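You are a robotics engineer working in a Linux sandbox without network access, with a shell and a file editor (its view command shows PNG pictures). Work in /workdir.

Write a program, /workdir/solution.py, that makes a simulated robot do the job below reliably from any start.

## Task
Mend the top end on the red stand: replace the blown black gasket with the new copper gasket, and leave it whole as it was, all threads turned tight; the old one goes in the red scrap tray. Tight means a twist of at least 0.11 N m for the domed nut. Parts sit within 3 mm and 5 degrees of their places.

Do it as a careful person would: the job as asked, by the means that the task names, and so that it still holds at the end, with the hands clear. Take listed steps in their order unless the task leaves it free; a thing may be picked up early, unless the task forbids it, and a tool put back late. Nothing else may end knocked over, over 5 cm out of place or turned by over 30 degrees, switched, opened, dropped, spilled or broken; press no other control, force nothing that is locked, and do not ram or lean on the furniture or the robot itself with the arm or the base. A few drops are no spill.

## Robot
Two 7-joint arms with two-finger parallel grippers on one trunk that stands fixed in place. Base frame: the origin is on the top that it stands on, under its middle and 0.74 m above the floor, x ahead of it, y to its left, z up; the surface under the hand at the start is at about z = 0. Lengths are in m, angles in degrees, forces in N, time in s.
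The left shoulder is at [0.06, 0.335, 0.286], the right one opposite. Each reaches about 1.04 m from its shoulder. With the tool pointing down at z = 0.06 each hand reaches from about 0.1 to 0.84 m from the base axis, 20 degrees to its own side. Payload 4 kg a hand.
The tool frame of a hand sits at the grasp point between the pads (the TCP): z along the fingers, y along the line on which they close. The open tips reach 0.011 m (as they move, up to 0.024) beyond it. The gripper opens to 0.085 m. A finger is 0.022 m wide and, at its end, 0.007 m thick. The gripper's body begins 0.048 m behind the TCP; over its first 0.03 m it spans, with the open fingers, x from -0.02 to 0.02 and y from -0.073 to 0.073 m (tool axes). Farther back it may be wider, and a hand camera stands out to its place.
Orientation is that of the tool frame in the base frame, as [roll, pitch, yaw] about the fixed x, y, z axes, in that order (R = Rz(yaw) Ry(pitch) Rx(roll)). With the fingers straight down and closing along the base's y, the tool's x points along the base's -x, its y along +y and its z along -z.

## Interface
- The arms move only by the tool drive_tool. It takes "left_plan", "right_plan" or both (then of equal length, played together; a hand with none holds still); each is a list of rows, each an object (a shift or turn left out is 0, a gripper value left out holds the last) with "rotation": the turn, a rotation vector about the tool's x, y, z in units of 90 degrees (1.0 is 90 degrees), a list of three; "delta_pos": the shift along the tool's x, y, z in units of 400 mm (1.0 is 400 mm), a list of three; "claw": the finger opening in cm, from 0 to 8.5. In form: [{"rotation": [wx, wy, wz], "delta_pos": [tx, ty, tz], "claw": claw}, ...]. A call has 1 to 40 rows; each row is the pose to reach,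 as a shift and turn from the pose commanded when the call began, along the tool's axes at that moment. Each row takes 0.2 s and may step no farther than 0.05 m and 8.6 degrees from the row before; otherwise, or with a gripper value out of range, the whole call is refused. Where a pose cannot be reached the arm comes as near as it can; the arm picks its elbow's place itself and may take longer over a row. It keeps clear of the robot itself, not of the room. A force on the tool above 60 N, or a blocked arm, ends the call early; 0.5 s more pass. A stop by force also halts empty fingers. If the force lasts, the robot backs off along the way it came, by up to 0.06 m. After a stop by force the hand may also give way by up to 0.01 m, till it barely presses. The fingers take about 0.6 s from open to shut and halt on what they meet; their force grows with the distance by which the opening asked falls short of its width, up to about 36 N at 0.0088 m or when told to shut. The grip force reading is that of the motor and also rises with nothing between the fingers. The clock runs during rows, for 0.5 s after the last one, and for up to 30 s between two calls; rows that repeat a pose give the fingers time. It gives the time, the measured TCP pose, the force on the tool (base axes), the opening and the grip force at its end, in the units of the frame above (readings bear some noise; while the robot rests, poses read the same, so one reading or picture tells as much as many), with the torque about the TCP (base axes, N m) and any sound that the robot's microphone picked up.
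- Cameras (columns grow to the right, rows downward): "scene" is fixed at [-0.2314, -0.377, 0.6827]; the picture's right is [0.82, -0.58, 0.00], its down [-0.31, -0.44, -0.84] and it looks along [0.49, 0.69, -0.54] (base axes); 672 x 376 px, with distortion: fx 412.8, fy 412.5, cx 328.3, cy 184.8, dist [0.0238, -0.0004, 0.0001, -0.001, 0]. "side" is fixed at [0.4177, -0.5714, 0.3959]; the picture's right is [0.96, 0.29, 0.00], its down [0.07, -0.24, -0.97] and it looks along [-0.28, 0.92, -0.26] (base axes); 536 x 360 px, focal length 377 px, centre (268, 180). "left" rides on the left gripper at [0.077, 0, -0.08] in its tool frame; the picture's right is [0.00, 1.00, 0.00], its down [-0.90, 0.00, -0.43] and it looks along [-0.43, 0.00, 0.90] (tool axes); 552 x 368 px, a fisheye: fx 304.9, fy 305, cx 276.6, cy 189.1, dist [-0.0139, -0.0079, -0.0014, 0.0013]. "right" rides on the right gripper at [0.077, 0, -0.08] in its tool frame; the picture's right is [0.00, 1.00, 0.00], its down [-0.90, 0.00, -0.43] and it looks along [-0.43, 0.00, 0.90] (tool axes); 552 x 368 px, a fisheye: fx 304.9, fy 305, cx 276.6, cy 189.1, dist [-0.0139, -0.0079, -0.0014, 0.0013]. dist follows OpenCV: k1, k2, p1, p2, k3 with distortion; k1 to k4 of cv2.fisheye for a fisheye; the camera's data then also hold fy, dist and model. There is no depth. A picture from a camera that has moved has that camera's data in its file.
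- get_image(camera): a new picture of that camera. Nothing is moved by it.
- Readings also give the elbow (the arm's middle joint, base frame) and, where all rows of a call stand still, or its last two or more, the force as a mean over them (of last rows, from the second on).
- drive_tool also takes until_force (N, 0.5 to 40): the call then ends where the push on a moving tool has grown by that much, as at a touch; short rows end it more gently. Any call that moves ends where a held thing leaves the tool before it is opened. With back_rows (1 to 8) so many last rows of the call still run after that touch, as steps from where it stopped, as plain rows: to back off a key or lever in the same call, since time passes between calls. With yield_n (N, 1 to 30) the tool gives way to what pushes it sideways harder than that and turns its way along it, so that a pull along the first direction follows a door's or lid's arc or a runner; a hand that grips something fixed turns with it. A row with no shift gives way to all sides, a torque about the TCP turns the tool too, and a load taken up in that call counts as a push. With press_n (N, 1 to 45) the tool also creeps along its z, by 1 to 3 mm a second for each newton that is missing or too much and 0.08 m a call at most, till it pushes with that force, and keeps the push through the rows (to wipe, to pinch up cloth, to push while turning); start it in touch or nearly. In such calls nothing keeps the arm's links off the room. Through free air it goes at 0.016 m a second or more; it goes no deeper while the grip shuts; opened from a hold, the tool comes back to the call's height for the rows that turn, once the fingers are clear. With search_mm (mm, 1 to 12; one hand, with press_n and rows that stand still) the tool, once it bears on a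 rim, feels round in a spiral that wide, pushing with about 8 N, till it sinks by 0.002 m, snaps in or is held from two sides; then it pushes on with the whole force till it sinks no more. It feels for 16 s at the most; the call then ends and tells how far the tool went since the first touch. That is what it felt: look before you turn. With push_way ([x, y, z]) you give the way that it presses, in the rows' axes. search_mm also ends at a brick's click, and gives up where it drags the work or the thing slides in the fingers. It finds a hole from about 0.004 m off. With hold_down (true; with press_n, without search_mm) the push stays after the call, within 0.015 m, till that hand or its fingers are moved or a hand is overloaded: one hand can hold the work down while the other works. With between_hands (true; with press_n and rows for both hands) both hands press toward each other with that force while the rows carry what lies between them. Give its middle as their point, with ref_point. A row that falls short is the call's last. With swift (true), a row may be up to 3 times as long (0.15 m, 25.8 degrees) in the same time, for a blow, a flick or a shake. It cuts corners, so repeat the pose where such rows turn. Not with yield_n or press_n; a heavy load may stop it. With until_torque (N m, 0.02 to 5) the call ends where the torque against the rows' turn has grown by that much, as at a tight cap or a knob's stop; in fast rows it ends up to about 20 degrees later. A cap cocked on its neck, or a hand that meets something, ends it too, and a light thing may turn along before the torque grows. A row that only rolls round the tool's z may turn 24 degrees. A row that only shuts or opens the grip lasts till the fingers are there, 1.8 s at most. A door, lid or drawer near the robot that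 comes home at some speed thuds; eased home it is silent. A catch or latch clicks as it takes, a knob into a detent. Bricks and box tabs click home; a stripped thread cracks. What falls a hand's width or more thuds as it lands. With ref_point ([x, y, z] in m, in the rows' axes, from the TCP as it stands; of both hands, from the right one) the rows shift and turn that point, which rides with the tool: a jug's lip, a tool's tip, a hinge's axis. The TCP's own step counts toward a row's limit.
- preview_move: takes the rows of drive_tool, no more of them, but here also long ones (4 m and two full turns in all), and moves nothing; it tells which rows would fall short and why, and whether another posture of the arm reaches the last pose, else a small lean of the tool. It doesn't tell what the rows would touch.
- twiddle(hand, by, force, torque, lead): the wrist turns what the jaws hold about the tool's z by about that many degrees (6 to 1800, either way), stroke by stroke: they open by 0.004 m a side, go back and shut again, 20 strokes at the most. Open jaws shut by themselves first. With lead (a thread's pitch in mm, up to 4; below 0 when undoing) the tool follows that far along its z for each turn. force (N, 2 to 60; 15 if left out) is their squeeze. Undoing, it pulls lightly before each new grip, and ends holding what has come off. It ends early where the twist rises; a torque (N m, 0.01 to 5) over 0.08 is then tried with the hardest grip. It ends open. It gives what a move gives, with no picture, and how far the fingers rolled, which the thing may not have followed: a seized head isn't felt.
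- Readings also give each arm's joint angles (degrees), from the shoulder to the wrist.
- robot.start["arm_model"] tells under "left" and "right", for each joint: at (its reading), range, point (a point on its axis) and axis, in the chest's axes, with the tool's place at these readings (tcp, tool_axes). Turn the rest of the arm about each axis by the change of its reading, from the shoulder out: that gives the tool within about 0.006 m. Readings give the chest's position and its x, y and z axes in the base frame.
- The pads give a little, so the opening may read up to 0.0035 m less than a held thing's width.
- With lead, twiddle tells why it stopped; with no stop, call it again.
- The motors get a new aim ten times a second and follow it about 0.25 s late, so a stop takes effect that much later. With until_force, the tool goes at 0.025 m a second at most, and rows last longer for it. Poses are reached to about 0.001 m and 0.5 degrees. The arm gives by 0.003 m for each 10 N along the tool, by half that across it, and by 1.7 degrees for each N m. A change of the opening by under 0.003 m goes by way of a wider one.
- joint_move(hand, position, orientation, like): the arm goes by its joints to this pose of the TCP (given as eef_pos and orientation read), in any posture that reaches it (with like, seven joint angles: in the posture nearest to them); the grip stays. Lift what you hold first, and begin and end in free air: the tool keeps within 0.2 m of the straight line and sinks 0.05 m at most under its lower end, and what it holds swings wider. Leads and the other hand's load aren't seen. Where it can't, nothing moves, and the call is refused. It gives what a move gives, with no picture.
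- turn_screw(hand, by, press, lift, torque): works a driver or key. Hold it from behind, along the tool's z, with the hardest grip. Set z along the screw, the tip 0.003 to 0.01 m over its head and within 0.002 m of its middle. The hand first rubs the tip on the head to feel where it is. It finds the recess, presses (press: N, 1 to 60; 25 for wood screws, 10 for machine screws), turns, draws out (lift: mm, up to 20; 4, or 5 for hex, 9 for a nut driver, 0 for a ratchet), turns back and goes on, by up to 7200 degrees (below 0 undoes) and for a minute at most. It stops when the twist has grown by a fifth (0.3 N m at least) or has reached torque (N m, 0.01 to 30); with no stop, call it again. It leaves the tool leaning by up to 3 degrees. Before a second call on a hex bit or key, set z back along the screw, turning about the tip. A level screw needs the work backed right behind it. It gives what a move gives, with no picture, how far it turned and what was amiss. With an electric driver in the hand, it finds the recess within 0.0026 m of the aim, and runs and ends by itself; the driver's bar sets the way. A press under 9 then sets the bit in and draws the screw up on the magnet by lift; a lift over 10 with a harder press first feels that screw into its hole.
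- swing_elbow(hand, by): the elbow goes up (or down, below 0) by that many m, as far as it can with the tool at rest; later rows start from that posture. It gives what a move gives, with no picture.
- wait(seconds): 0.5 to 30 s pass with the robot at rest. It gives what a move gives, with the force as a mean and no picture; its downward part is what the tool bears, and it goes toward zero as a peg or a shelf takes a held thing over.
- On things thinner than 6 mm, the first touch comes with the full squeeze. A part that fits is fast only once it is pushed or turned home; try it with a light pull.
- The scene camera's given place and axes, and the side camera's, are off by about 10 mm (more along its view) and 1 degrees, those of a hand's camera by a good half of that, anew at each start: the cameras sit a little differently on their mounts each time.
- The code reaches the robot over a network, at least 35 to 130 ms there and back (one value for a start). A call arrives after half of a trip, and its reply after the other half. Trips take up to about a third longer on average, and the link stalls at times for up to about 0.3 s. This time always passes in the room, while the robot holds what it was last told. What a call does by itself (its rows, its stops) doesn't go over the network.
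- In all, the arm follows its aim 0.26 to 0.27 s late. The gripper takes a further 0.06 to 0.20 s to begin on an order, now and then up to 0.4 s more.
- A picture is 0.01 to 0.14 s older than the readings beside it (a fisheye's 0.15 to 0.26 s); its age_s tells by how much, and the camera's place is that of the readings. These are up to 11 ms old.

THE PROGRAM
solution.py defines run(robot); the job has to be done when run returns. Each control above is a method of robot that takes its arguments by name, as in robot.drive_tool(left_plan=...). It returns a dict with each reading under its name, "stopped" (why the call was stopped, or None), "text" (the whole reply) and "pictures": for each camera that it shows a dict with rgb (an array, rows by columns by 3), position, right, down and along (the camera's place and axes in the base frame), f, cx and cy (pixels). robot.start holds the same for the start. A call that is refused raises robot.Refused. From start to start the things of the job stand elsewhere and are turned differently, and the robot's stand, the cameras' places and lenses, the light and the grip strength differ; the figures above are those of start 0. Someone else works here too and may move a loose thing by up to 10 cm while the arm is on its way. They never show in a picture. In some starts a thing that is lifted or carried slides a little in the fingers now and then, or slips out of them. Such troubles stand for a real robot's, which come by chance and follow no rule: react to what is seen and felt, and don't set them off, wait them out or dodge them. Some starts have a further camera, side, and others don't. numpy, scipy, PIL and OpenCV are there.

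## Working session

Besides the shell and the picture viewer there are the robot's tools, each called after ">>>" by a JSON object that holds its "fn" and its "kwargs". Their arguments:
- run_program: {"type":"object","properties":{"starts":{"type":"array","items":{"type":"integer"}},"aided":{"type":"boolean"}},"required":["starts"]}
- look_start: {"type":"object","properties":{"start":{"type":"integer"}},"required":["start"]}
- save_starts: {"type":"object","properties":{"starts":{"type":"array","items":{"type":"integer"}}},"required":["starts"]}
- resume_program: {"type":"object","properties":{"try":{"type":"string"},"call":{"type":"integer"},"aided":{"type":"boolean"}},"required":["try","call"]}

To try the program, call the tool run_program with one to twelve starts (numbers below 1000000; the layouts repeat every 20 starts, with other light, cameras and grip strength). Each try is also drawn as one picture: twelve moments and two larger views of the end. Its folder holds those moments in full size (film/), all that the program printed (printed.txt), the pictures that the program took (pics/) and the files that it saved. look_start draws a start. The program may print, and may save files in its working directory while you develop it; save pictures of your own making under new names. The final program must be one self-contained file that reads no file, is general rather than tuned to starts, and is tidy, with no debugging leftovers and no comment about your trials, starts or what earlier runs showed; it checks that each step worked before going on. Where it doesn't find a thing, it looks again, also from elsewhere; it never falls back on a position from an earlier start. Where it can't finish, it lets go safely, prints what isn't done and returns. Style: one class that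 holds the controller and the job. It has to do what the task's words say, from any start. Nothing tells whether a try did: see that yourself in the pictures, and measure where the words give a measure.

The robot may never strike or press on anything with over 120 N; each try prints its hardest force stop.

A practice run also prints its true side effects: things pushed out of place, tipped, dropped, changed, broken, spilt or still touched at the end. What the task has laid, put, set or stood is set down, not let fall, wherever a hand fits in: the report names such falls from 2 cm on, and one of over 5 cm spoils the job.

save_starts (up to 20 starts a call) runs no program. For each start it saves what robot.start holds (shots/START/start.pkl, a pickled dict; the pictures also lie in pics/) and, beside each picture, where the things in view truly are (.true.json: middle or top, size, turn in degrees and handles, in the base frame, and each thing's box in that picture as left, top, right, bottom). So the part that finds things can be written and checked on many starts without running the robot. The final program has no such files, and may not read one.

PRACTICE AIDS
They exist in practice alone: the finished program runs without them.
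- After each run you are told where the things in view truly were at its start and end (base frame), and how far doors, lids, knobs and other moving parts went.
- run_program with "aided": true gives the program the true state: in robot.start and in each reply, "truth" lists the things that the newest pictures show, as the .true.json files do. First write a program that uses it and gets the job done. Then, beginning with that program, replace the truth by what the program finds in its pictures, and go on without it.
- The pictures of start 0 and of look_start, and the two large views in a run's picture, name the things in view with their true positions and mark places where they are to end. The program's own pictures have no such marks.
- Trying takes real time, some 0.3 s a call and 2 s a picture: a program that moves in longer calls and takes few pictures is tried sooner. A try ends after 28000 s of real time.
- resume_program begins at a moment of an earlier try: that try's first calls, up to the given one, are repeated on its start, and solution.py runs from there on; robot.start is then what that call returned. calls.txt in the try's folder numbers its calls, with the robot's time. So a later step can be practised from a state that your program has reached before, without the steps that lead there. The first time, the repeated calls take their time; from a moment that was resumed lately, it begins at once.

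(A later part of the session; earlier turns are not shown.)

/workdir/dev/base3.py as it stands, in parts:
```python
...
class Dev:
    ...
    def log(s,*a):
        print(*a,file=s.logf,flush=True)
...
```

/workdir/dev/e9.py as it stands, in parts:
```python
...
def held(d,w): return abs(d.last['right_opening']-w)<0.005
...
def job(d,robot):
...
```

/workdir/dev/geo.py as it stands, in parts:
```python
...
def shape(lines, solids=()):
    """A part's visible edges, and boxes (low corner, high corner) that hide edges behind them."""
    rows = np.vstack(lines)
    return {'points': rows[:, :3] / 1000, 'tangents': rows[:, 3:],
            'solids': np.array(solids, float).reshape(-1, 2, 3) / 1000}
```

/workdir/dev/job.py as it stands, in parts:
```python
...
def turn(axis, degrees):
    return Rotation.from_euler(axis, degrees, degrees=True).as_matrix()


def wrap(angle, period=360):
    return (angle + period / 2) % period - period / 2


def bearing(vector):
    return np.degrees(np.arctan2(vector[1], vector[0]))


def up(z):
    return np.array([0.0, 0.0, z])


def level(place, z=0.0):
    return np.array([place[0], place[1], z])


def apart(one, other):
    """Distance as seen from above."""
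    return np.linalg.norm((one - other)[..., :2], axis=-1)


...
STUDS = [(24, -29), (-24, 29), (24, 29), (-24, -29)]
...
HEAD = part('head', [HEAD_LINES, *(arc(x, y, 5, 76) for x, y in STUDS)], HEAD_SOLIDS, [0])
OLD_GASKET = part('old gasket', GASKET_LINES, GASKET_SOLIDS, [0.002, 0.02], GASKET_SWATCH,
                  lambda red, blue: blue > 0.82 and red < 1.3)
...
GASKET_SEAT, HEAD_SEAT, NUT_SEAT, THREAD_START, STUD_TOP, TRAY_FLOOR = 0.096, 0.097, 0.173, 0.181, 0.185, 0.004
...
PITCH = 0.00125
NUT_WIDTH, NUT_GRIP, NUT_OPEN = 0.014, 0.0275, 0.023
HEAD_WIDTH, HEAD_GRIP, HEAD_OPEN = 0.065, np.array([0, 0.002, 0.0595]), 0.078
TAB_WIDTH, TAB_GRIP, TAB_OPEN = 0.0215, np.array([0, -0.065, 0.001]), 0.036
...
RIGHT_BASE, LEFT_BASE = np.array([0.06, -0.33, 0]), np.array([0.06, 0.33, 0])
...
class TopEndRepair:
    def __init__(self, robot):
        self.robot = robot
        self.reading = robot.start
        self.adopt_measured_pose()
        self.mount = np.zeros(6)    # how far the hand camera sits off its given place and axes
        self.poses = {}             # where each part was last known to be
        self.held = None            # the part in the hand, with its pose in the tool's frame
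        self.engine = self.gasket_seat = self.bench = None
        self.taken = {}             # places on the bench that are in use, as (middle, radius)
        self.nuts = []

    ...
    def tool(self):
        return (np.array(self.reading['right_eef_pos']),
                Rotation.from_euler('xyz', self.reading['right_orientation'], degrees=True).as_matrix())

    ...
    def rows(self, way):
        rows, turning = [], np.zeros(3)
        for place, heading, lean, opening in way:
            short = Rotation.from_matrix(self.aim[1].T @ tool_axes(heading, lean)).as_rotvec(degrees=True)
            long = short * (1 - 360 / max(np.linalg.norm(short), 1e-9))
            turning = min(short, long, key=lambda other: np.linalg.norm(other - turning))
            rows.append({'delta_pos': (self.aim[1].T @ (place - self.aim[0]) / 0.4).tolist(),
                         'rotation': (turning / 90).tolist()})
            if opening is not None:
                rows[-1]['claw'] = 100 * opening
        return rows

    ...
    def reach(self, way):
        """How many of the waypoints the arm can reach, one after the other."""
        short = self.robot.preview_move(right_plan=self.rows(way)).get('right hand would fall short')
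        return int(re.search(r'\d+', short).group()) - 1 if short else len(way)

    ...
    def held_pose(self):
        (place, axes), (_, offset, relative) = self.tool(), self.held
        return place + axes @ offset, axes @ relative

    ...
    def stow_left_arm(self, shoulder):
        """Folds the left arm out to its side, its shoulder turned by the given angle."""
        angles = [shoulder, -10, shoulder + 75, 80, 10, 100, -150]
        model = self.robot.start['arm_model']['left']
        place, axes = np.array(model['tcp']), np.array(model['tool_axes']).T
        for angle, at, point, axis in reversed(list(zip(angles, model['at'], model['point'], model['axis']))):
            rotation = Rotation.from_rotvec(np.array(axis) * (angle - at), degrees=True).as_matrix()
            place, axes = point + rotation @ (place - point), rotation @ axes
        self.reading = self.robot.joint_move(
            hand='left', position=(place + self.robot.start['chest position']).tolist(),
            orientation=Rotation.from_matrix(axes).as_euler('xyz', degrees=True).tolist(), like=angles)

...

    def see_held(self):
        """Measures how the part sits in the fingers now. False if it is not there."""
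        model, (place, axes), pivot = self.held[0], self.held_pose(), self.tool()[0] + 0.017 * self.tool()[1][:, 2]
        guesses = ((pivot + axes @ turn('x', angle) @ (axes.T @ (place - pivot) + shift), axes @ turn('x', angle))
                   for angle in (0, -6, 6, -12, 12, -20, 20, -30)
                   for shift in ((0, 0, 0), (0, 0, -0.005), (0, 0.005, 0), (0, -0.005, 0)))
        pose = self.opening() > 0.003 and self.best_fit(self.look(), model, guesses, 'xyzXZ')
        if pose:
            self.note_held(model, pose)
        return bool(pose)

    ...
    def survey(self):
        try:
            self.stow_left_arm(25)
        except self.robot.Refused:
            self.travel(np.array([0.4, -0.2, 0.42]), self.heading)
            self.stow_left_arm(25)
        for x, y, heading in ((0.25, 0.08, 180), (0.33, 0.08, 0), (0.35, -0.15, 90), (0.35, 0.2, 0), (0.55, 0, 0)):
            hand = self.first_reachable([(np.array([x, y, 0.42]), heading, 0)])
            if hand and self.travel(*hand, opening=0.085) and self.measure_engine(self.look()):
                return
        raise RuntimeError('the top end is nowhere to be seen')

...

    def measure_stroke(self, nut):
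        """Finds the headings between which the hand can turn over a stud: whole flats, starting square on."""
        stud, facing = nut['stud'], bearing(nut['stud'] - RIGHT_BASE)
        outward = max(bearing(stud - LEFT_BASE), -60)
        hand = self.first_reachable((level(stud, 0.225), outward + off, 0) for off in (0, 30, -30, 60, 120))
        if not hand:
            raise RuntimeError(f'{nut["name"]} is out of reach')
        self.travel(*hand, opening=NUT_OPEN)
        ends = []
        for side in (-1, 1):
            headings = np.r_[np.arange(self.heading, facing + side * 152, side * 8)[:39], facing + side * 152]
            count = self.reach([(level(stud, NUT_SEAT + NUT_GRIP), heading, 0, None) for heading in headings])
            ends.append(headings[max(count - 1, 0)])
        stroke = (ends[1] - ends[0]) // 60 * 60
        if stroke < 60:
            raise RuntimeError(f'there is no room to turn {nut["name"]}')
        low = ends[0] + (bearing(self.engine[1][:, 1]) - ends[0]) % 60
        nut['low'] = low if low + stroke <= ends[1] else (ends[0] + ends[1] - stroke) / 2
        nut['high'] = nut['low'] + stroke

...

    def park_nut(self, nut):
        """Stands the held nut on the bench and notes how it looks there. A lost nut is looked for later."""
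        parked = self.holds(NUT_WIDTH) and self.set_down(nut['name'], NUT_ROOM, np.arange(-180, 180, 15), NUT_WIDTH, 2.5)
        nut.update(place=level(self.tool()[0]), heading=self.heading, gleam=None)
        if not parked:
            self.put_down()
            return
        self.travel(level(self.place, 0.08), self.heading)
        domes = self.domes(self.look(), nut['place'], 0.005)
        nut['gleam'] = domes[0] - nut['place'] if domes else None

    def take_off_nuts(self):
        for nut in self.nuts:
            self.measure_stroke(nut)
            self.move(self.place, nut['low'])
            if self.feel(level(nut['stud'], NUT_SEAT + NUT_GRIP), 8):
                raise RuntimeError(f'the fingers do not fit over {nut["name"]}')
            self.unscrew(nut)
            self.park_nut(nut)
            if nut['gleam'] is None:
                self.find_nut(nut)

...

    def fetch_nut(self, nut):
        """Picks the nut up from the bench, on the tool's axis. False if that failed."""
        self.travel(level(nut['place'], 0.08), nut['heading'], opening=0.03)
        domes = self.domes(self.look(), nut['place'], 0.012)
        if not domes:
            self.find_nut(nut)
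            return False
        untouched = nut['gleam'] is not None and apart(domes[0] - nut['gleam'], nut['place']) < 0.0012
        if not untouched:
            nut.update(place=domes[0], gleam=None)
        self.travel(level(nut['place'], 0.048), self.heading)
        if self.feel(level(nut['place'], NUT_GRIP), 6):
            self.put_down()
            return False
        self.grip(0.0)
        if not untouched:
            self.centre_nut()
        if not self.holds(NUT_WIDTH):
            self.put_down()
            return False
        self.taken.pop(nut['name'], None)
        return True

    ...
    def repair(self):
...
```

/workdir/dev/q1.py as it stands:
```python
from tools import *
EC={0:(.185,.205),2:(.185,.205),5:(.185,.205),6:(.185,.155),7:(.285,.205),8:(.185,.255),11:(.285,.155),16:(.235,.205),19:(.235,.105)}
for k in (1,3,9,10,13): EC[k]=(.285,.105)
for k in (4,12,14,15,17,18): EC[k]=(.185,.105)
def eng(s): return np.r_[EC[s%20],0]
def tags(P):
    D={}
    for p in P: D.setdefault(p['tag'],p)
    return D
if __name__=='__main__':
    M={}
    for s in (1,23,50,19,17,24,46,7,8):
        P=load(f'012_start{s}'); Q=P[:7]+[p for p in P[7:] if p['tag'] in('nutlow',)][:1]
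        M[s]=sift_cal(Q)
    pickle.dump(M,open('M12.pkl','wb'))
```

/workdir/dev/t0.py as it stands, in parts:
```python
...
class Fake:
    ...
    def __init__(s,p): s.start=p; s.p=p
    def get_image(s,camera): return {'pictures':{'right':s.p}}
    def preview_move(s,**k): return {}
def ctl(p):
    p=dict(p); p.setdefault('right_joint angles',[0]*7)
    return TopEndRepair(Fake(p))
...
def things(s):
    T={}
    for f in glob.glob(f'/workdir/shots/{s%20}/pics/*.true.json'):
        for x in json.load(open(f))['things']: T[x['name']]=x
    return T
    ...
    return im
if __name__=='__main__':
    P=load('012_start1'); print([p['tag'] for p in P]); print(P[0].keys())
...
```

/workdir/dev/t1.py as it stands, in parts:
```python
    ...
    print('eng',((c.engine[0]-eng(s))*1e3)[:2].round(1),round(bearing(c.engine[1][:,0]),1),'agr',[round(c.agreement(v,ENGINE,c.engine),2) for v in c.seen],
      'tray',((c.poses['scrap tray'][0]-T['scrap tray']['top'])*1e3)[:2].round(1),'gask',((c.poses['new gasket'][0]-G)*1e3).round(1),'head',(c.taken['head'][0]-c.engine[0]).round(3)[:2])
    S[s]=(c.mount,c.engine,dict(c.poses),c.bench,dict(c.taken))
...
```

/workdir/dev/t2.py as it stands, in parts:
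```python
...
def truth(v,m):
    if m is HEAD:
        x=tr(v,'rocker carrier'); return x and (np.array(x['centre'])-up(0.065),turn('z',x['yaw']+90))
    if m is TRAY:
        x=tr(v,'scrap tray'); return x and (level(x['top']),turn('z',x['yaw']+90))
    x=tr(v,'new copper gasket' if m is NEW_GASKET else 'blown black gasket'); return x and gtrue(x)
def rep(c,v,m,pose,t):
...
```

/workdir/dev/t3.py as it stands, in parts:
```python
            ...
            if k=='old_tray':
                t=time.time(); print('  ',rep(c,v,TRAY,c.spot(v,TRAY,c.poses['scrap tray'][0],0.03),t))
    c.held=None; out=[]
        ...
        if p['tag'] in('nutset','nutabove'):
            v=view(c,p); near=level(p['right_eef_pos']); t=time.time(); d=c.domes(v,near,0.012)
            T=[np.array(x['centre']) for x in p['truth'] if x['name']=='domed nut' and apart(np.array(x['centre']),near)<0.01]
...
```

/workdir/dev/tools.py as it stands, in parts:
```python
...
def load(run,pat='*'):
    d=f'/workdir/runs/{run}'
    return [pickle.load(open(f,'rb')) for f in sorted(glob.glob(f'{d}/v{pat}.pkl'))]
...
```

```bash
cd /workdir/dev; cat > mock2.py <<'E'
from t0 import *
import random
class World:
    class Refused(Exception): pass
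    def __init__(s,n,P,slip=()):
        s.start=pickle.load(open(f'/workdir/shots/{n%20}/start.pkl','rb')); s.l={k:v for k,v in s.start.items() if k!='pictures'}
        s.p=np.array(s.l['right_eef_pos']); s.R=Rotation.from_euler('xyz',s.l['right_orientation'],degrees=True).as_matrix()
        s.h=s.l['right_joint angles'][6]+bearing(s.p-RIGHT_BASE); s.o=0.085; s.t=0; s.calls=0; s.held=None; s.mz=0; s.E=eng(n); T=things(n); s.maxrot=0
        g=T['new copper gasket']; R=turn('z',g['yaw']+90)
        s.poses={'head':(s.E+up(HEAD_SEAT),np.eye(3)),'old gasket':(s.E+up(GASKET_SEAT),np.eye(3)),'new gasket':(np.array(g['centre'])+R@[0,0.0105,-0.001],R),'scrap tray':(level(T['scrap tray']['top']),turn('z',T['scrap tray']['yaw']+90)),'top end':(s.E,np.eye(3))}
        s.nuts=[{'p':s.E+[x/1000,y/1000,NUT_SEAT],'t':0.} for x,y in STUDS]; s.slip=list(slip); s.log=[]
    def out(s,stopped=None):
        s.l.update(right_eef_pos=s.p.tolist(),right_orientation=Rotation.from_matrix(s.R).as_euler('xyz',degrees=True).tolist(),right_opening=s.o,right_grasp_force=30 if s.held else 0,stopped=stopped,right_moment=[0,0,s.mz],t=s.t)
        s.l['right_joint angles']=[0]*6+[s.h-bearing(s.p-RIGHT_BASE)]; assert abs(s.l['right_joint angles'][6])<170,s.l['right_joint angles']; return dict(s.l)
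    def floor(s,name,p):
        if apart(p,s.E)<0.01: return HEAD_SEAT if name=='head' else GASKET_SEAT
        return 0.004 if apart(p,s.poses['scrap tray'][0])<0.05 else 0
    def letgo(s):
        if isinstance(s.held,dict):
            if s.held['t'] is None: s.log.append(('nut drop',round(s.held['p'][2],4))); s.held['p']=level(s.held['p'])
        elif s.held:
            n=s.held[0]; p,R=s.poses[n]; f=s.floor(n,p); s.log.append((n,round(p[2]-f,4))); s.poses[n]=level(p,f),turn('z',bearing(R[:,0]))
        s.held=None
    def claw(s,o):
        if s.held:
            if o>s.o: s.letgo(); s.o=o
            return
        s.o=o
        if o>0.005: return
        for n in s.nuts:
            if apart(n['p'],s.p)<0.004 and abs(s.p[2]-NUT_GRIP-n['p'][2])<0.006: s.held=n; s.o=NUT_WIDTH; s.dz=s.p[2]-n['p'][2]; return
        for n,g,w in(('head',HEAD_GRIP,HEAD_WIDTH),('old gasket',TAB_GRIP,TAB_WIDTH),('new gasket',TAB_GRIP,TAB_WIDTH)):
            p,R=s.poses[n]
            if np.linalg.norm(p+R@g-s.p-(0 if n=='head' else 0.017)*s.R[:,2])<0.009: s.held=(n,(p-s.p)@s.R,s.R.T@R); s.o=w; return
    def drive_tool(s,right_plan,until_force=None,until_torque=None,**kw):
        assert 0<len(right_plan)<=40; json.dumps(right_plan); s.calls+=1; s.t+=0.6
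        p=np.zeros(3);Q=Rotation.identity();p0,R0=s.p,s.R
        for r in right_plan:
            q=np.array(r['delta_pos'])*.4;W=Rotation.from_rotvec(np.array(r['rotation'])*90,degrees=True); w=(Q.inv()*W).as_rotvec(degrees=True); s.maxrot=max(s.maxrot,np.linalg.norm(r['rotation'])*90)
            assert np.linalg.norm(q-p)<=0.05 and (np.linalg.norm(w)<=8.6 or (np.hypot(*w[:2])<0.5 and abs(w[2])<=24 and np.linalg.norm(q-p)<0.002)),(q-p,w)
            s.t+=max(0.2,np.linalg.norm(q-p)/0.025 if until_force else 0); p,Q=q,W
            s.p=p0+R0@p; s.R=R0@Q.as_matrix(); dh=wrap(bearing(s.R[:,1])+90-s.h); s.h+=dh; s.mz=0
            if 'claw' in r:
                assert 0<=r['claw']<=8.5; s.t+=0.3*(abs(r['claw']/100-s.o)>0.003); s.claw(r['claw']/100)
            force='the force on the tool changed by as much as was asked; the commanded pose now lies on the row\'s line'
            if isinstance(s.held,dict):
                n=s.held
                if n['t'] is not None:
                    n['t']+=dh; n['p'][2]=NUT_SEAT+PITCH*max(n['t'],0)/360
                    if n['t']<0:
                        s.mz=-n['t']*0.012
                        if until_torque and s.mz>until_torque: return s.out('measured')
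                    if n['t']>2230: n['t']=None
                    elif until_force and s.p[2]-s.dz-n['p'][2]>0.002: s.p[2]=n['p'][2]+s.dz+0.002; return s.out(force)
                else:
                    f=THREAD_START if any(apart(s.p,s.E+[x/1000,y/1000,0])<0.003 for x,y in STUDS) else 0
                    n['p']=s.p-up(s.dz)
                    if n['p'][2]<=f+1e-4 and f and dh<0: n['t']=2200.
                    if n['p'][2]<f and until_force: s.p[2]=f+s.dz; n['p'][2]=f; return s.out(force)
            elif s.held:
                n,a,b=s.held; s.poses[n]=s.p+s.R@a,s.R@b; f=s.floor(n,s.poses[n][0])
                if s.poses[n][0][2]<f-0.0005:
                    assert until_force,(n,s.poses[n][0]); s.p[2]+=f-s.poses[n][0][2]; s.poses[n]=s.p+s.R@a,s.R@b; return s.out(force)
            if s.held and s.slip and s.t>s.slip[0] and s.p[2]>0.235 and not (isinstance(s.held,dict) and s.held['t'] is not None):
                s.slip.pop(0); s.letgo(); s.o=0; return s.out('the held thing left the tool; measured')
        return s.out()
    def joint_move(s,**k): json.dumps(k); return s.out()
    def preview_move(s,right_plan): assert len(right_plan)<=40; json.dumps(right_plan); return {}
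    def get_image(s,camera): return {'pictures':{'right':s.pic}}
class M(TopEndRepair):
    def look(s):
        if not s.queue: return 'mock'
        p=s.queue.pop(0); s.robot.pic=p; keep=s.reading; s.reading=p; v=super().look(); s.reading=keep; return v
    def best_fit(s,v,m,g,free):
        if v!='mock': return super().best_fit(v,m,g,free)
        return s.robot.poses[m['name']]
    def spot(s,v,m,near,r):
        if v!='mock': return super().spot(v,m,near,r)
        p=s.robot.poses[m['name']]; return p if apart(p[0],near)<r else None
    def domes(s,v,near,r): return sorted([level(n['p']) for n in s.robot.nuts if n['p'][2]<0.01 and apart(n['p'],near)<r],key=lambda p:apart(p,near))
if __name__=='__main__':
  for a in sys.argv[1:]:
    n,*slip=map(int,a.split(',')); P=load(f'012_start{n}'); w=World(n,P,slip); c=M(w); c.queue=P[:6]; c.repair(); print(n,round(w.t),w.calls,round(w.maxrot),w.log,[round(x['t'] or 0) for x in w.nuts])
E
python mock2.py 1 17 8
```

```text
nut 1 is tight: 0.42 N m
nut 2 is tight: 0.42 N m
nut 3 is tight: 0.42 N m
nut 4 is tight: 0.42 N m
The top end is mended.
1 848 264 300 [('nut drop', np.float64(0.0)), ('nut drop', np.float64(0.0)), ('nut drop', np.float64(0.0)), ('nut drop', np.float64(0.0)), ('head', np.float64(0.0)), ('old gasket', np.float64(0.0)), ('new gasket', np.float64(0.0)), ('head', np.float64(0.0))] [-39, -39, -39, -39]
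nut 1 is tight: 0.42 N m
nut 2 is tight: 0.42 N m
nut 3 is tight: 0.42 N m
nut 4 is tight: 0.42 N m
The top end is mended.
17 833 260 300 [('nut drop', np.float64(0.0)), ('nut drop', np.float64(0.0)), ('nut drop', np.float64(0.0)), ('nut drop', np.float64(0.0)), ('head', np.float64(0.0)), ('old gasket', np.float64(0.0)), ('new gasket', np.float64(0.0)), ('head', np.float64(0.0))] [-39, -39, -39, -39]
nut 1 is tight: 0.42 N m
nut 2 is tight: 0.42 N m
nut 3 is tight: 0.42 N m
nut 4 is tight: 0.42 N m
The top end is mended.
8 835 262 300 [('nut drop', np.float64(0.0)), ('nut drop', np.float64(0.0)), ('nut drop', np.float64(0.0)), ('nut drop', np.float64(0.0)), ('head', np.float64(0.0)), ('old gasket', np.float64(0.0)), ('new gasket', np.float64(0.0)), ('head', np.float64(0.0))] [-39, -39, -39, -39]
```

```bash
cd /workdir/dev; python mock2.py 1,130 1,370 1,410 1,440 1,480 1,520 1,600 2>&1 | grep -v "is tight" | sed 's/np.float64//g' | cut -c1-420
```

```text
Stopped: nut 2 is nowhere to be seen. Not done: take off the nuts, lift off the head, put the old gasket in the scrap tray, lay the new gasket, put the head back, screw on the nuts, check that the nuts are tight, inspect the work.
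1 209 53 300 [('nut drop', (0.0)), ('nut drop', (0.2085))] [0, 0, 0, 0]
The top end is mended.
1 870 273 300 [('nut drop', (0.0)), ('nut drop', (0.0)), ('nut drop', (0.0)), ('nut drop', (0.0)), ('head', (0.0)), ('old gasket', (0.1226)), ('old gasket', (0.0)), ('new gasket', (0.0)), ('head', (0.0))] [-39, -39, -39, -39]
The top end is mended.
1 869 273 300 [('nut drop', (0.0)), ('nut drop', (0.0)), ('nut drop', (0.0)), ('nut drop', (0.0)), ('head', (0.0)), ('old gasket', (0.0)), ('new gasket', (0.2186)), ('new gasket', (0.0)), ('head', (-0.0))] [-39, -39, -39, -39]
The top end is mended.
1 868 274 300 [('nut drop', (0.0)), ('nut drop', (0.0)), ('nut drop', (0.0)), ('nut drop', (0.0)), ('head', (0.0)), ('old gasket', (0.0)), ('new gasket', (0.0)), ('head', (0.1787)), ('head', (0.0))] [-39, -39, -39, -39]
The top end is mended.
1 869 274 300 [('nut drop', (0.0)), ('nut drop', (0.0)), ('nut drop', (0.0)), ('nut drop', (0.0)), ('head', (0.0)), ('old gasket', (0.0)), ('new gasket', (0.0)), ('head', (0.0)), ('nut drop', (0.2085)), ('nut drop', (0.0)), ('nut drop', (0.0)), ('nut drop', (0.0))] [-39, -39, -39, -39]
The top end is mended.
1 869 274 300 [('nut drop', (0.0)), ('nut drop', (0.0)), ('nut drop', (0.0)), ('nut drop', (0.0)), ('head', (0.0)), ('old gasket', (0.0)), ('new gasket', (0.0)), ('head', (0.0)), ('nut drop', (0.2085)), ('nut drop', (0.0)), ('nut drop', (0.0)), ('nut drop', (0.0))] [-39, -39, -39, -39]
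The top end is mended.
1 866 273 300 [('nut drop', (0.0)), ('nut drop', (0.0)), ('nut drop', (0.0)), ('nut drop', (0.0)), ('head', (0.0)), ('old gasket', (0.0)), ('new gasket', (0.0)), ('head', (0.0)), ('nut drop', (0.2085)), ('nut drop', (0.0)), ('nut drop', (0.0))] [-39, -39, -39, -39]
```

```bash
cd /workdir/dev; cat > tail.py <<'E'


# ---- development logging (not part of the final program)
import pickle, sys, traceback, time
LOG = open('log.txt', 'w', buffering=1)
def fmt(x, d=1):
    if isinstance(x, dict): return x.get('name', 'dict')
    if isinstance(x, tuple) and len(x) == 2 and np.shape(x[1]) == (3, 3):
        return f'{fmt(x[0])}/{np.round(Rotation.from_matrix(x[1]).as_euler("xyz", degrees=True), 1).tolist()}'.replace(' ', '')
    if isinstance(x, np.ndarray) and x.shape == (3,): return str(np.round(x * 1000, d).tolist()).replace(' ', '')
    if isinstance(x, (tuple, list)) and len(x) < 5: return '(' + ' '.join(fmt(y) for y in x) + ')'
    if isinstance(x, (float, np.floating)): return f'{x:.3f}'
    if isinstance(x, (bool, np.bool_, int, str, type(None))): return str(x)
    return '.'
def chain():
    f, names = sys._getframe(2), []
    while f:
        if f.f_code.co_name in vars(TopEndRepair) and f.f_code.co_name not in ('repair', 'drive', 'move'): names.append(f.f_code.co_name)
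        f = f.f_back
    return names
class Spy:
    def __init__(s, robot): s.r, s.start, s.Refused, s.n, s.last, s.k = robot, robot.start, robot.Refused, 0, robot.start, 0
    def __getattr__(s, name):
        def call(**kw):
            r = getattr(s.r, name)(**kw); s.k += 1
            if name == 'preview_move':
                if r.get('right hand would fall short'): print('      preview', len(kw['right_plan']), str(r['right hand would fall short'])[:110], file=LOG)
            elif name == 'get_image':
                p = dict(r['pictures'][kw['camera']]); p.update({k: v for k, v in s.last.items() if k.startswith('right_') or k == 't'})
                p['truth'], p['tag'] = r.get('truth'), '.'.join(chain()[::-1][:-1][-2:]); pickle.dump(p, open(f'v{s.n:03d}.pkl', 'wb'))
                print(f'   PIC {s.n} {p["tag"]}', file=LOG); s.n += 1
            else:
                s.last = r; o = {k: v for k, v in kw.items() if k not in ('right_plan', 'position', 'orientation', 'like')}
                sound = {k: v for k, v in r.items() if 'sound' in k or 'heard' in k}
                print(f'#{s.k} {r["t"]:.1f} {"<".join(chain()[:2])} n{len(kw.get("right_plan", []))} {fmt(np.array(r["right_eef_pos"]))} h{wrap(r["right_orientation"][2]):.1f} F{r["right_contact_force"]} M{r["right_moment"]} o{r["right_opening"]*1000:.1f} g{r["right_grasp_force"]} {o or ""} {"STOP " + r["stopped"][:110] if r["stopped"] else ""} {sound or ""} J{r["right_joint angles"]}'.replace(', ', ','), file=LOG)
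            return r
        return call
def traced(name):
    inner = getattr(TopEndRepair, name)
    def outer(self, *a, **k):
        try: out = inner(self, *a, **k)
        except Exception as e:
            print(f'  = {name} RAISED {e!r}', file=LOG); raise
        extra = ''
        if name == 'see_held' and self.held: extra = fmt(self.held_pose()) + ' rel ' + fmt(self.held[1:])
        if name == 'measure_engine' and self.engine: extra = fmt(self.engine) + str(self.mount.round(4)); pickle.dump((self.mount, self.engine, self.poses, self.bench, self.taken), open('state.pkl', 'wb'))
        if name in ('measure_stroke', 'park_nut', 'fetch_nut', 'find_nut'): extra = ' '.join(f'{k}={fmt(v)}' for k, v in a[0].items() if k != 'name')
        print(f'  = {name}({" ".join(fmt(x) for x in a if not (isinstance(x, dict) and "image" in x))}) -> {fmt(out)} {extra}', file=LOG)
        return out
    setattr(TopEndRepair, name, outer)
for _name in TRACE:
    if hasattr(TopEndRepair, _name): traced(_name)
def run(robot):
    try: TopEndRepair(Spy(robot)).repair()
    except Exception:
        print(traceback.format_exc()[-900:]); print(traceback.format_exc(), file=LOG)
E
cat > mk.sh <<'E'
#!/bin/bash
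cd /workdir/dev
{ cat job.py; echo; echo "TRACE = 'measure_engine measure_stroke unscrew park_nut find_nut fetch_nut start_nut run_down tighten approach take see_held spot domes lower_onto_studs set_down in_tray lay_in_tray put_down choose_spot $*'.split()"; cat tail.py; } > ../solution.py
python -c "import ast;ast.parse(open('/workdir/solution.py').read())"
E
chmod +x mk.sh; ./mk.sh; grep -n "sound\|heard" /workdir/dev/e9.py /workdir/dev/base3.py | head -5; grep -h -i "sound\|heard\|thud" /workdir/runs/012_start*/log.txt | head -3 | cut -c1-300
```

```text
(no output)
```

>>> {"fn": "run_program", "kwargs": {"starts": [28,37,44,41,27,40], "aided": true}}

```text
start 28: the program ran to its end; ended at 162 s after 63 calls; force stops 0; side effects: none; picture: runs/013_start28/film.png
truly, at the start (base frame, m): new copper gasket middle [0.315, 0.127, 0.021], turned -95.0 degrees; finned cylinder head middle [0.184, 0.259, 0.129], turned -90.0 degrees; camshaft middle [0.185, 0.265, 0.151], turned -90.0 degrees; rocker carrier middle [0.185, 0.255, 0.162], turned -90.0 degrees; domed nut middle [0.161, 0.284, 0.182], turned -90.0 degrees; domed nut middle [0.209, 0.284, 0.182], turned -90.0 degrees; domed nut middle [0.161, 0.226, 0.182], turned -90.0 degrees; domed nut middle [0.209, 0.226, 0.182], turned -90.0 degrees; blown black gasket middle [0.185, 0.245, 0.097], turned -90.0 degrees; scrap tray top [0.172, 0.065, 0.004], turned -90.0 degrees; top end leaflet middle [0.498, 0.257, 0.133], turned -89.0 degrees; steel parts pan middle [0.315, 0.43, 0.008], turned -90.0 degrees; ramp plate middle [0.35, -0.1, 0.007], turned -90.0 degrees; wooden gasket rest middle [0.317, 0.142, 0.01], turned -95.0 degrees
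truly, at the end (base frame, m): new copper gasket middle [0.315, 0.127, 0.021], turned -95.0 degrees; finned cylinder head middle [0.184, 0.259, 0.129], turned -90.0 degrees; camshaft middle [0.185, 0.265, 0.151], turned -90.0 degrees; rocker carrier middle [0.185, 0.255, 0.162], turned -90.0 degrees; domed nut middle [0.161, 0.284, 0.182], turned -90.0 degrees; domed nut middle [0.209, 0.284, 0.182], turned -90.0 degrees; domed nut middle [0.161, 0.226, 0.182], turned -90.0 degrees; domed nut middle [0.071, 0.173, 0.009], turned 105.0 degrees; blown black gasket middle [0.185, 0.245, 0.097], turned -90.0 degrees; scrap tray top [0.172, 0.065, 0.004], turned -90.0 degrees; red scrap tray middle [0.172, 0.065, 0.012], turned -90.0 degrees; wooden gasket rest middle [0.317, 0.142, 0.01], turned -95.0 degrees; long steel sleeve middle [0.175, -0.105, 0.02], turned -90.0 degrees; beige shorts middle [0.037, 0.761, 0.028], its own corners (two of the hem, then the upper outer ends) [[-0.037, 0.753, 0.001], [0.053, 0.854, 0.002], [0.003, 0.811, 0.023], [0.137, 0.8, 0.001]], the middle of its top edge [0.099, 0.815, 0.017], 20% lying open; black starter ratchet middle [0.25, -0.1, 0.005], turned -90.0 degrees
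Stopped: nut 2 is out of reach. Not done: take off the nuts, lift off the head, put the old gasket in the scrap tray, lay the new gasket, put the head back, screw on the nuts, check that the nuts are tight, inspect the work.

start 37: the program ran to its end; ended at 512 s after 147 calls; force stops 0; side effects: none; picture: runs/013_start37/film.png
truly, at the start (base frame, m): new copper gasket middle [0.306, -0.109, 0.021], turned -101.0 degrees; finned cylinder head middle [0.184, 0.108, 0.129], turned -90.0 degrees; camshaft middle [0.185, 0.115, 0.151], turned -90.0 degrees; rocker carrier middle [0.185, 0.105, 0.162], turned -90.0 degrees; domed nut middle [0.161, 0.134, 0.182], turned -90.0 degrees; domed nut middle [0.209, 0.134, 0.182], turned -90.0 degrees; domed nut middle [0.161, 0.076, 0.182], turned -90.0 degrees; domed nut middle [0.209, 0.076, 0.182], turned -90.0 degrees; blown black gasket middle [0.185, 0.095, 0.097], turned -90.0 degrees; scrap tray top [0.172, -0.085, 0.004], turned -90.0 degrees; top end leaflet middle [0.496, 0.034, 0.133], turned -87.0 degrees; wooden gasket rest middle [0.309, -0.094, 0.01], turned -101.0 degrees
truly, at the end (base frame, m): new copper gasket middle [0.306, -0.109, 0.021], turned -101.0 degrees; finned cylinder head middle [0.184, 0.108, 0.129], turned -90.0 degrees; camshaft middle [0.185, 0.115, 0.151], turned -90.0 degrees; rocker carrier middle [0.186, 0.105, 0.162], turned -90.0 degrees; domed nut middle [0.184, 0.228, 0.009], turned 0.0 degrees; domed nut middle [0.282, 0.008, 0.009], turned -45.0 degrees; domed nut middle [0.032, 0.165, 0.009], turned 90.0 degrees; domed nut middle [0.074, 0.141, 0.009], turned 105.0 degrees; blown black gasket middle [0.185, 0.095, 0.097], turned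 -90.0 degrees; scrap tray top [0.172, -0.085, 0.004], turned -90.0 degrees; red scrap tray middle [0.172, -0.085, 0.012], turned -90.0 degrees; steel parts pan middle [0.315, 0.28, 0.008], turned -90.0 degrees; wooden gasket rest middle [0.309, -0.094, 0.01], turned -101.0 degrees; top end leaflet middle [0.496, 0.034, 0.133], turned -87.0 degrees; beige shorts middle [0.038, 0.611, 0.028], its own corners (two of the hem, then the upper outer ends) [[-0.037, 0.603, 0.001], [0.053, 0.704, 0.002], [0.003, 0.661, 0.023], [0.137, 0.65, 0.001]], the middle of its top edge [0.099, 0.665, 0.017], 20% lying open; long steel sleeve middle [0.175, -0.255, 0.02], turned -90.0 degrees
self.approach(HEAD)
                 ~~~~~~~~~~~~~^^^^^^
  File "solution.py", line 1099, in outer
    print(f'  = {name}({" ".join(fmt(x) for x in a if not (isinstance(x, dict) and "image" in x))}) -> {fmt(out)} {extra}', file=LOG)
                                                                                                        ~~~^^^^^
  File "solution.py", line 1059, in fmt
    if isinstance(x, tuple) and len(x) == 2 and np.shape(x[1]) == (3, 3):
                                                ~~~~~~~~^^^^^^
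    result = asarray(a).shape
             ~~~~~~~^^^
ValueError: setting an array element with a sequence. The requested array has an inhomogeneous shape after 1 dimensions. The detected shape was (3,) + inhomogeneous part.

start 44: the program ran to its end; ended at 496 s after 132 calls; force stops 0; side effects: none; picture: runs/013_start44/film.png
truly, at the start (base frame, m): new copper gasket middle [0.313, -0.055, 0.021], turned -88.0 degrees; finned cylinder head middle [0.184, 0.109, 0.129], turned -90.0 degrees; camshaft middle [0.185, 0.115, 0.151], turned -90.0 degrees; rocker carrier middle [0.185, 0.105, 0.162], turned -90.0 degrees; domed nut middle [0.161, 0.134, 0.182], turned -90.0 degrees; domed nut middle [0.209, 0.134, 0.182], turned -90.0 degrees; domed nut middle [0.161, 0.076, 0.182], turned -90.0 degrees; domed nut middle [0.209, 0.076, 0.182], turned -90.0 degrees; blown black gasket middle [0.185, 0.095, 0.097], turned -90.0 degrees; scrap tray top [0.172, -0.085, 0.004], turned -90.0 degrees; top end leaflet middle [0.501, 0.054, 0.133], turned -85.0 degrees; wooden gasket rest middle [0.313, -0.039, 0.01], turned -88.0 degrees; ramp plate middle [0.35, -0.25, 0.007], turned -90.0 degrees; red scrap tray middle [0.172, -0.085, 0.012], turned -90.0 degrees; black starter ratchet middle [0.25, -0.25, 0.005], turned -90.0 degrees; long steel sleeve middle [0.175, -0.255, 0.02], turned -90.0 degrees
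truly, at the end (base frame, m): new copper gasket middle [0.313, -0.055, 0.021], turned -88.0 degrees; finned cylinder head middle [0.184, 0.109, 0.129], turned -90.0 degrees; camshaft middle [0.185, 0.115, 0.151], turned -90.0 degrees; rocker carrier middle [0.186, 0.105, 0.162], turned -90.0 degrees; domed nut middle [0.186, 0.23, 0.009], turned -1.0 degrees; domed nut middle [0.031, 0.166, 0.009], turned 90.0 degrees; domed nut middle [0.223, 0.27, 0.009], turned 29.0 degrees; domed nut middle [0.074, 0.142, 0.009], turned 90.0 degrees; blown black gasket middle [0.185, 0.095, 0.097], turned -90.0 degrees; scrap tray top [0.172, -0.085, 0.004], turned -90.0 degrees; red scrap tray middle [0.172, -0.085, 0.012], turned -90.0 degrees; wooden gasket rest middle [0.313, -0.039, 0.01], turned -88.0 degrees; steel parts pan middle [0.315, 0.28, 0.008], turned -90.0 degrees; top end leaflet middle [0.501, 0.054, 0.133], turned -85.0 degrees; beige shorts middle [0.037, 0.611, 0.028], its own corners (two of the hem, then the upper outer ends) [[-0.037, 0.603, 0.001], [0.053, 0.704, 0.002], [0.003, 0.661, 0.023], [0.137, 0.65, 0.001]], the middle of its top edge [0.099, 0.665, 0.017], 20% lying open; long steel sleeve middle [0.175, -0.255, 0.02], turned -90.0 degrees
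self.approach(HEAD)
                 ~~~~~~~~~~~~~^^^^^^
  File "solution.py", line 1099, in outer
    print(f'  = {name}({" ".join(fmt(x) for x in a if not (isinstance(x, dict) and "image" in x))}) -> {fmt(out)} {extra}', file=LOG)
                                                                                                        ~~~^^^^^
  File "solution.py", line 1059, in fmt
    if isinstance(x, tuple) and len(x) == 2 and np.shape(x[1]) == (3, 3):
                                                ~~~~~~~~^^^^^^
    result = asarray(a).shape
             ~~~~~~~^^^
ValueError: setting an array element with a sequence. The requested array has an inhomogeneous shape after 1 dimensions. The detected shape was (3,) + inhomogeneous part.

start 41: the program ran to its end; ended at 503 s after 138 calls; force stops 0; side effects: none; picture: runs/013_start41/film.png
truly, at the start (base frame, m): new copper gasket middle [0.415, -0.07, 0.021], turned -90.0 degrees; finned cylinder head middle [0.284, 0.109, 0.129], turned -90.0 degrees; camshaft middle [0.285, 0.115, 0.151], turned -90.0 degrees; rocker carrier middle [0.285, 0.105, 0.162], turned -90.0 degrees; domed nut middle [0.261, 0.134, 0.182], turned -90.0 degrees; domed nut middle [0.309, 0.134, 0.182], turned -90.0 degrees; domed nut middle [0.261, 0.076, 0.182], turned -90.0 degrees; domed nut middle [0.309, 0.076, 0.182], turned -90.0 degrees; blown black gasket middle [0.285, 0.095, 0.097], turned -90.0 degrees; scrap tray top [0.281, -0.058, 0.004], turned -99.0 degrees; wooden gasket rest middle [0.415, -0.055, 0.01], turned -90.0 degrees; red scrap tray middle [0.281, -0.058, 0.012], turned -99.0 degrees; top end leaflet middle [0.596, 0.035, 0.133], turned -86.0 degrees; long steel sleeve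 middle [0.275, -0.255, 0.02], turned -90.0 degrees; black starter ratchet middle [0.35, -0.25, 0.005], turned -90.0 degrees; ramp plate middle [0.45, -0.25, 0.007], turned -90.0 degrees
truly, at the end (base frame, m): new copper gasket middle [0.415, -0.07, 0.021], turned -90.0 degrees; finned cylinder head middle [0.284, 0.109, 0.129], turned -90.0 degrees; camshaft middle [0.285, 0.115, 0.151], turned -90.0 degrees; rocker carrier middle [0.286, 0.105, 0.162], turned -90.0 degrees; domed nut middle [0.284, 0.229, 0.009], turned 1.0 degrees; domed nut middle [0.395, 0.045, 0.009], turned -30.0 degrees; domed nut middle [0.399, 0.163, 0.009], turned -105.0 degrees; domed nut middle [0.395, 0.107, 0.009], turned -90.0 degrees; blown black gasket middle [0.285, 0.095, 0.097], turned -90.0 degrees; scrap tray top [0.281, -0.058, 0.004], turned -99.0 degrees; red scrap tray middle [0.281, -0.058, 0.012], turned -99.0 degrees; wooden gasket rest middle [0.415, -0.055, 0.01], turned -90.0 degrees; steel parts pan middle [0.415, 0.28, 0.008], turned -90.0 degrees; top end leaflet middle [0.596, 0.035, 0.133], turned -86.0 degrees; beige shorts middle [0.137, 0.611, 0.028], its own corners (two of the hem, then the upper outer ends) [[0.063, 0.603, 0.001], [0.153, 0.704, 0.002], [0.103, 0.661, 0.023], [0.237, 0.65, 0.001]], the middle of its top edge [0.199, 0.665, 0.017], 20% lying open; long steel sleeve middle [0.275, -0.255, 0.02], turned -90.0 degrees
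self.approach(HEAD)
                 ~~~~~~~~~~~~~^^^^^^
  File "solution.py", line 1099, in outer
    print(f'  = {name}({" ".join(fmt(x) for x in a if not (isinstance(x, dict) and "image" in x))}) -> {fmt(out)} {extra}', file=LOG)
                                                                                                        ~~~^^^^^
  File "solution.py", line 1059, in fmt
    if isinstance(x, tuple) and len(x) == 2 and np.shape(x[1]) == (3, 3):
                                                ~~~~~~~~^^^^^^
    result = asarray(a).shape
             ~~~~~~~^^^
ValueError: setting an array element with a sequence. The requested array has an inhomogeneous shape after 1 dimensions. The detected shape was (3,) + inhomogeneous part.

start 27: the program ran to its end; ended at 31 s after 25 calls; force stops 0; side effects: none; picture: runs/013_start27/film.png
truly, at the start (base frame, m): new copper gasket middle [0.412, 0.085, 0.021], turned -90.0 degrees; finned cylinder head middle [0.284, 0.209, 0.129], turned -90.0 degrees; camshaft middle [0.285, 0.215, 0.151], turned -90.0 degrees; rocker carrier middle [0.285, 0.205, 0.162], turned -90.0 degrees; domed nut middle [0.261, 0.234, 0.182], turned -90.0 degrees; domed nut middle [0.309, 0.234, 0.182], turned -90.0 degrees; domed nut middle [0.261, 0.176, 0.182], turned -90.0 degrees; domed nut middle [0.309, 0.176, 0.182], turned -90.0 degrees; blown black gasket middle [0.285, 0.195, 0.097], turned -90.0 degrees; scrap tray top [0.272, 0.015, 0.004], turned -90.0 degrees; wooden gasket rest middle [0.412, 0.1, 0.01], turned -90.0 degrees; red scrap tray middle [0.272, 0.015, 0.012], turned -90.0 degrees; top end leaflet middle [0.585, 0.192, 0.133], turned -91.0 degrees; black starter ratchet middle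 [0.35, -0.15, 0.005], turned -90.0 degrees; long steel sleeve middle [0.275, -0.155, 0.02], turned -90.0 degrees; ramp plate middle [0.45, -0.15, 0.007], turned -90.0 degrees
truly, at the end (base frame, m): new copper gasket middle [0.412, 0.085, 0.021], turned -90.0 degrees; finned cylinder head middle [0.284, 0.209, 0.129], turned -90.0 degrees; camshaft middle [0.285, 0.215, 0.151], turned -90.0 degrees; rocker carrier middle [0.285, 0.205, 0.162], turned -90.0 degrees; domed nut middle [0.261, 0.234, 0.182], turned -90.0 degrees; domed nut middle [0.309, 0.234, 0.182], turned -90.0 degrees; domed nut middle [0.261, 0.176, 0.182], turned -90.0 degrees; domed nut middle [0.309, 0.176, 0.182], turned -90.0 degrees; blown black gasket middle [0.285, 0.195, 0.097], turned -90.0 degrees; scrap tray top [0.272, 0.015, 0.004], turned -90.0 degrees; top end leaflet middle [0.585, 0.192, 0.133], turned -91.0 degrees; beige shorts middle [0.137, 0.711, 0.028], its own corners (two of the hem, then the upper outer ends) [[0.063, 0.703, 0.001], [0.153, 0.804, 0.002], [0.103, 0.761, 0.023], [0.237, 0.75, 0.001]], the middle of its top edge [0.199, 0.765, 0.017], 20% lying open; wooden gasket rest middle [0.412, 0.1, 0.01], turned -90.0 degrees; red scrap tray middle [0.272, 0.015, 0.012], turned -90.0 degrees
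Stopped: the arm fell short of its aim. Not done: find the parts, take off the nuts, lift off the head, put the old gasket in the scrap tray, lay the new gasket, put the head back, screw on the nuts, check that the nuts are tight, inspect the work.
The hand could not be drawn clear: the arm fell short of its aim.

start 40: the program ran to its end; ended at 500 s after 142 calls; force stops 0; side effects: none; picture: runs/013_start40/film.png
truly, at the start (base frame, m): new copper gasket middle [0.328, 0.023, 0.021], turned -78.0 degrees; finned cylinder head middle [0.184, 0.208, 0.129], turned -90.0 degrees; camshaft middle [0.185, 0.215, 0.151], turned -90.0 degrees; rocker carrier middle [0.185, 0.205, 0.162], turned -90.0 degrees; domed nut middle [0.161, 0.234, 0.182], turned -90.0 degrees; domed nut middle [0.209, 0.234, 0.182], turned -90.0 degrees; domed nut middle [0.161, 0.176, 0.182], turned -90.0 degrees; domed nut middle [0.209, 0.176, 0.182], turned -90.0 degrees; blown black gasket middle [0.185, 0.195, 0.097], turned -90.0 degrees; scrap tray top [0.172, 0.015, 0.004], turned -90.0 degrees; top end leaflet middle [0.511, 0.147, 0.133], turned -94.0 degrees; wooden gasket rest middle [0.325, 0.038, 0.01], turned -78.0 degrees; steel parts pan middle [0.315, 0.38, 0.008], turned -90.0 degrees; ramp plate middle [0.35, -0.15, 0.007], turned -90.0 degrees
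truly, at the end (base frame, m): new copper gasket middle [0.328, 0.023, 0.021], turned -78.0 degrees; finned cylinder head middle [0.184, 0.209, 0.129], turned -90.0 degrees; camshaft middle [0.185, 0.215, 0.151], turned -90.0 degrees; rocker carrier middle [0.185, 0.205, 0.162], turned -90.0 degrees; domed nut middle [0.015, 0.178, 0.009], turned 180.0 degrees; domed nut middle [-0.02, 0.145, 0.009], turned 0.0 degrees; domed nut middle [-0.027, 0.208, 0.009], turned 120.0 degrees; domed nut middle [0.071, 0.172, 0.009], turned 105.0 degrees; blown black gasket middle [0.185, 0.195, 0.097], turned -90.0 degrees; scrap tray top [0.172, 0.015, 0.004], turned -90.0 degrees; red scrap tray middle [0.172, 0.015, 0.012], turned -90.0 degrees; steel parts pan middle [0.315, 0.38, 0.008], turned -90.0 degrees; wooden gasket rest middle [0.325, 0.038, 0.01], turned -78.0 degrees; top end leaflet middle [0.511, 0.147, 0.133], turned -94.0 degrees; beige shorts middle [0.038, 0.711, 0.028], its own corners (two of the hem, then the upper outer ends) [[-0.037, 0.703, 0.001], [0.053, 0.804, 0.002], [0.003, 0.761, 0.023], [0.137, 0.75, 0.001]], the middle of its top edge [0.099, 0.765, 0.017], 20% lying open; long steel sleeve middle [0.175, -0.155, 0.02], turned -90.0 degrees
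self.approach(HEAD)
                 ~~~~~~~~~~~~~^^^^^^
  File "solution.py", line 1099, in outer
    print(f'  = {name}({" ".join(fmt(x) for x in a if not (isinstance(x, dict) and "image" in x))}) -> {fmt(out)} {extra}', file=LOG)
                                                                                                        ~~~^^^^^
  File "solution.py", line 1059, in fmt
    if isinstance(x, tuple) and len(x) == 2 and np.shape(x[1]) == (3, 3):
                                                ~~~~~~~~^^^^^^
    result = asarray(a).shape
             ~~~~~~~^^^
ValueError: setting an array element with a sequence. The requested array has an inhomogeneous shape after 1 dimensions. The detected shape was (3,) + inhomogeneous part.
```

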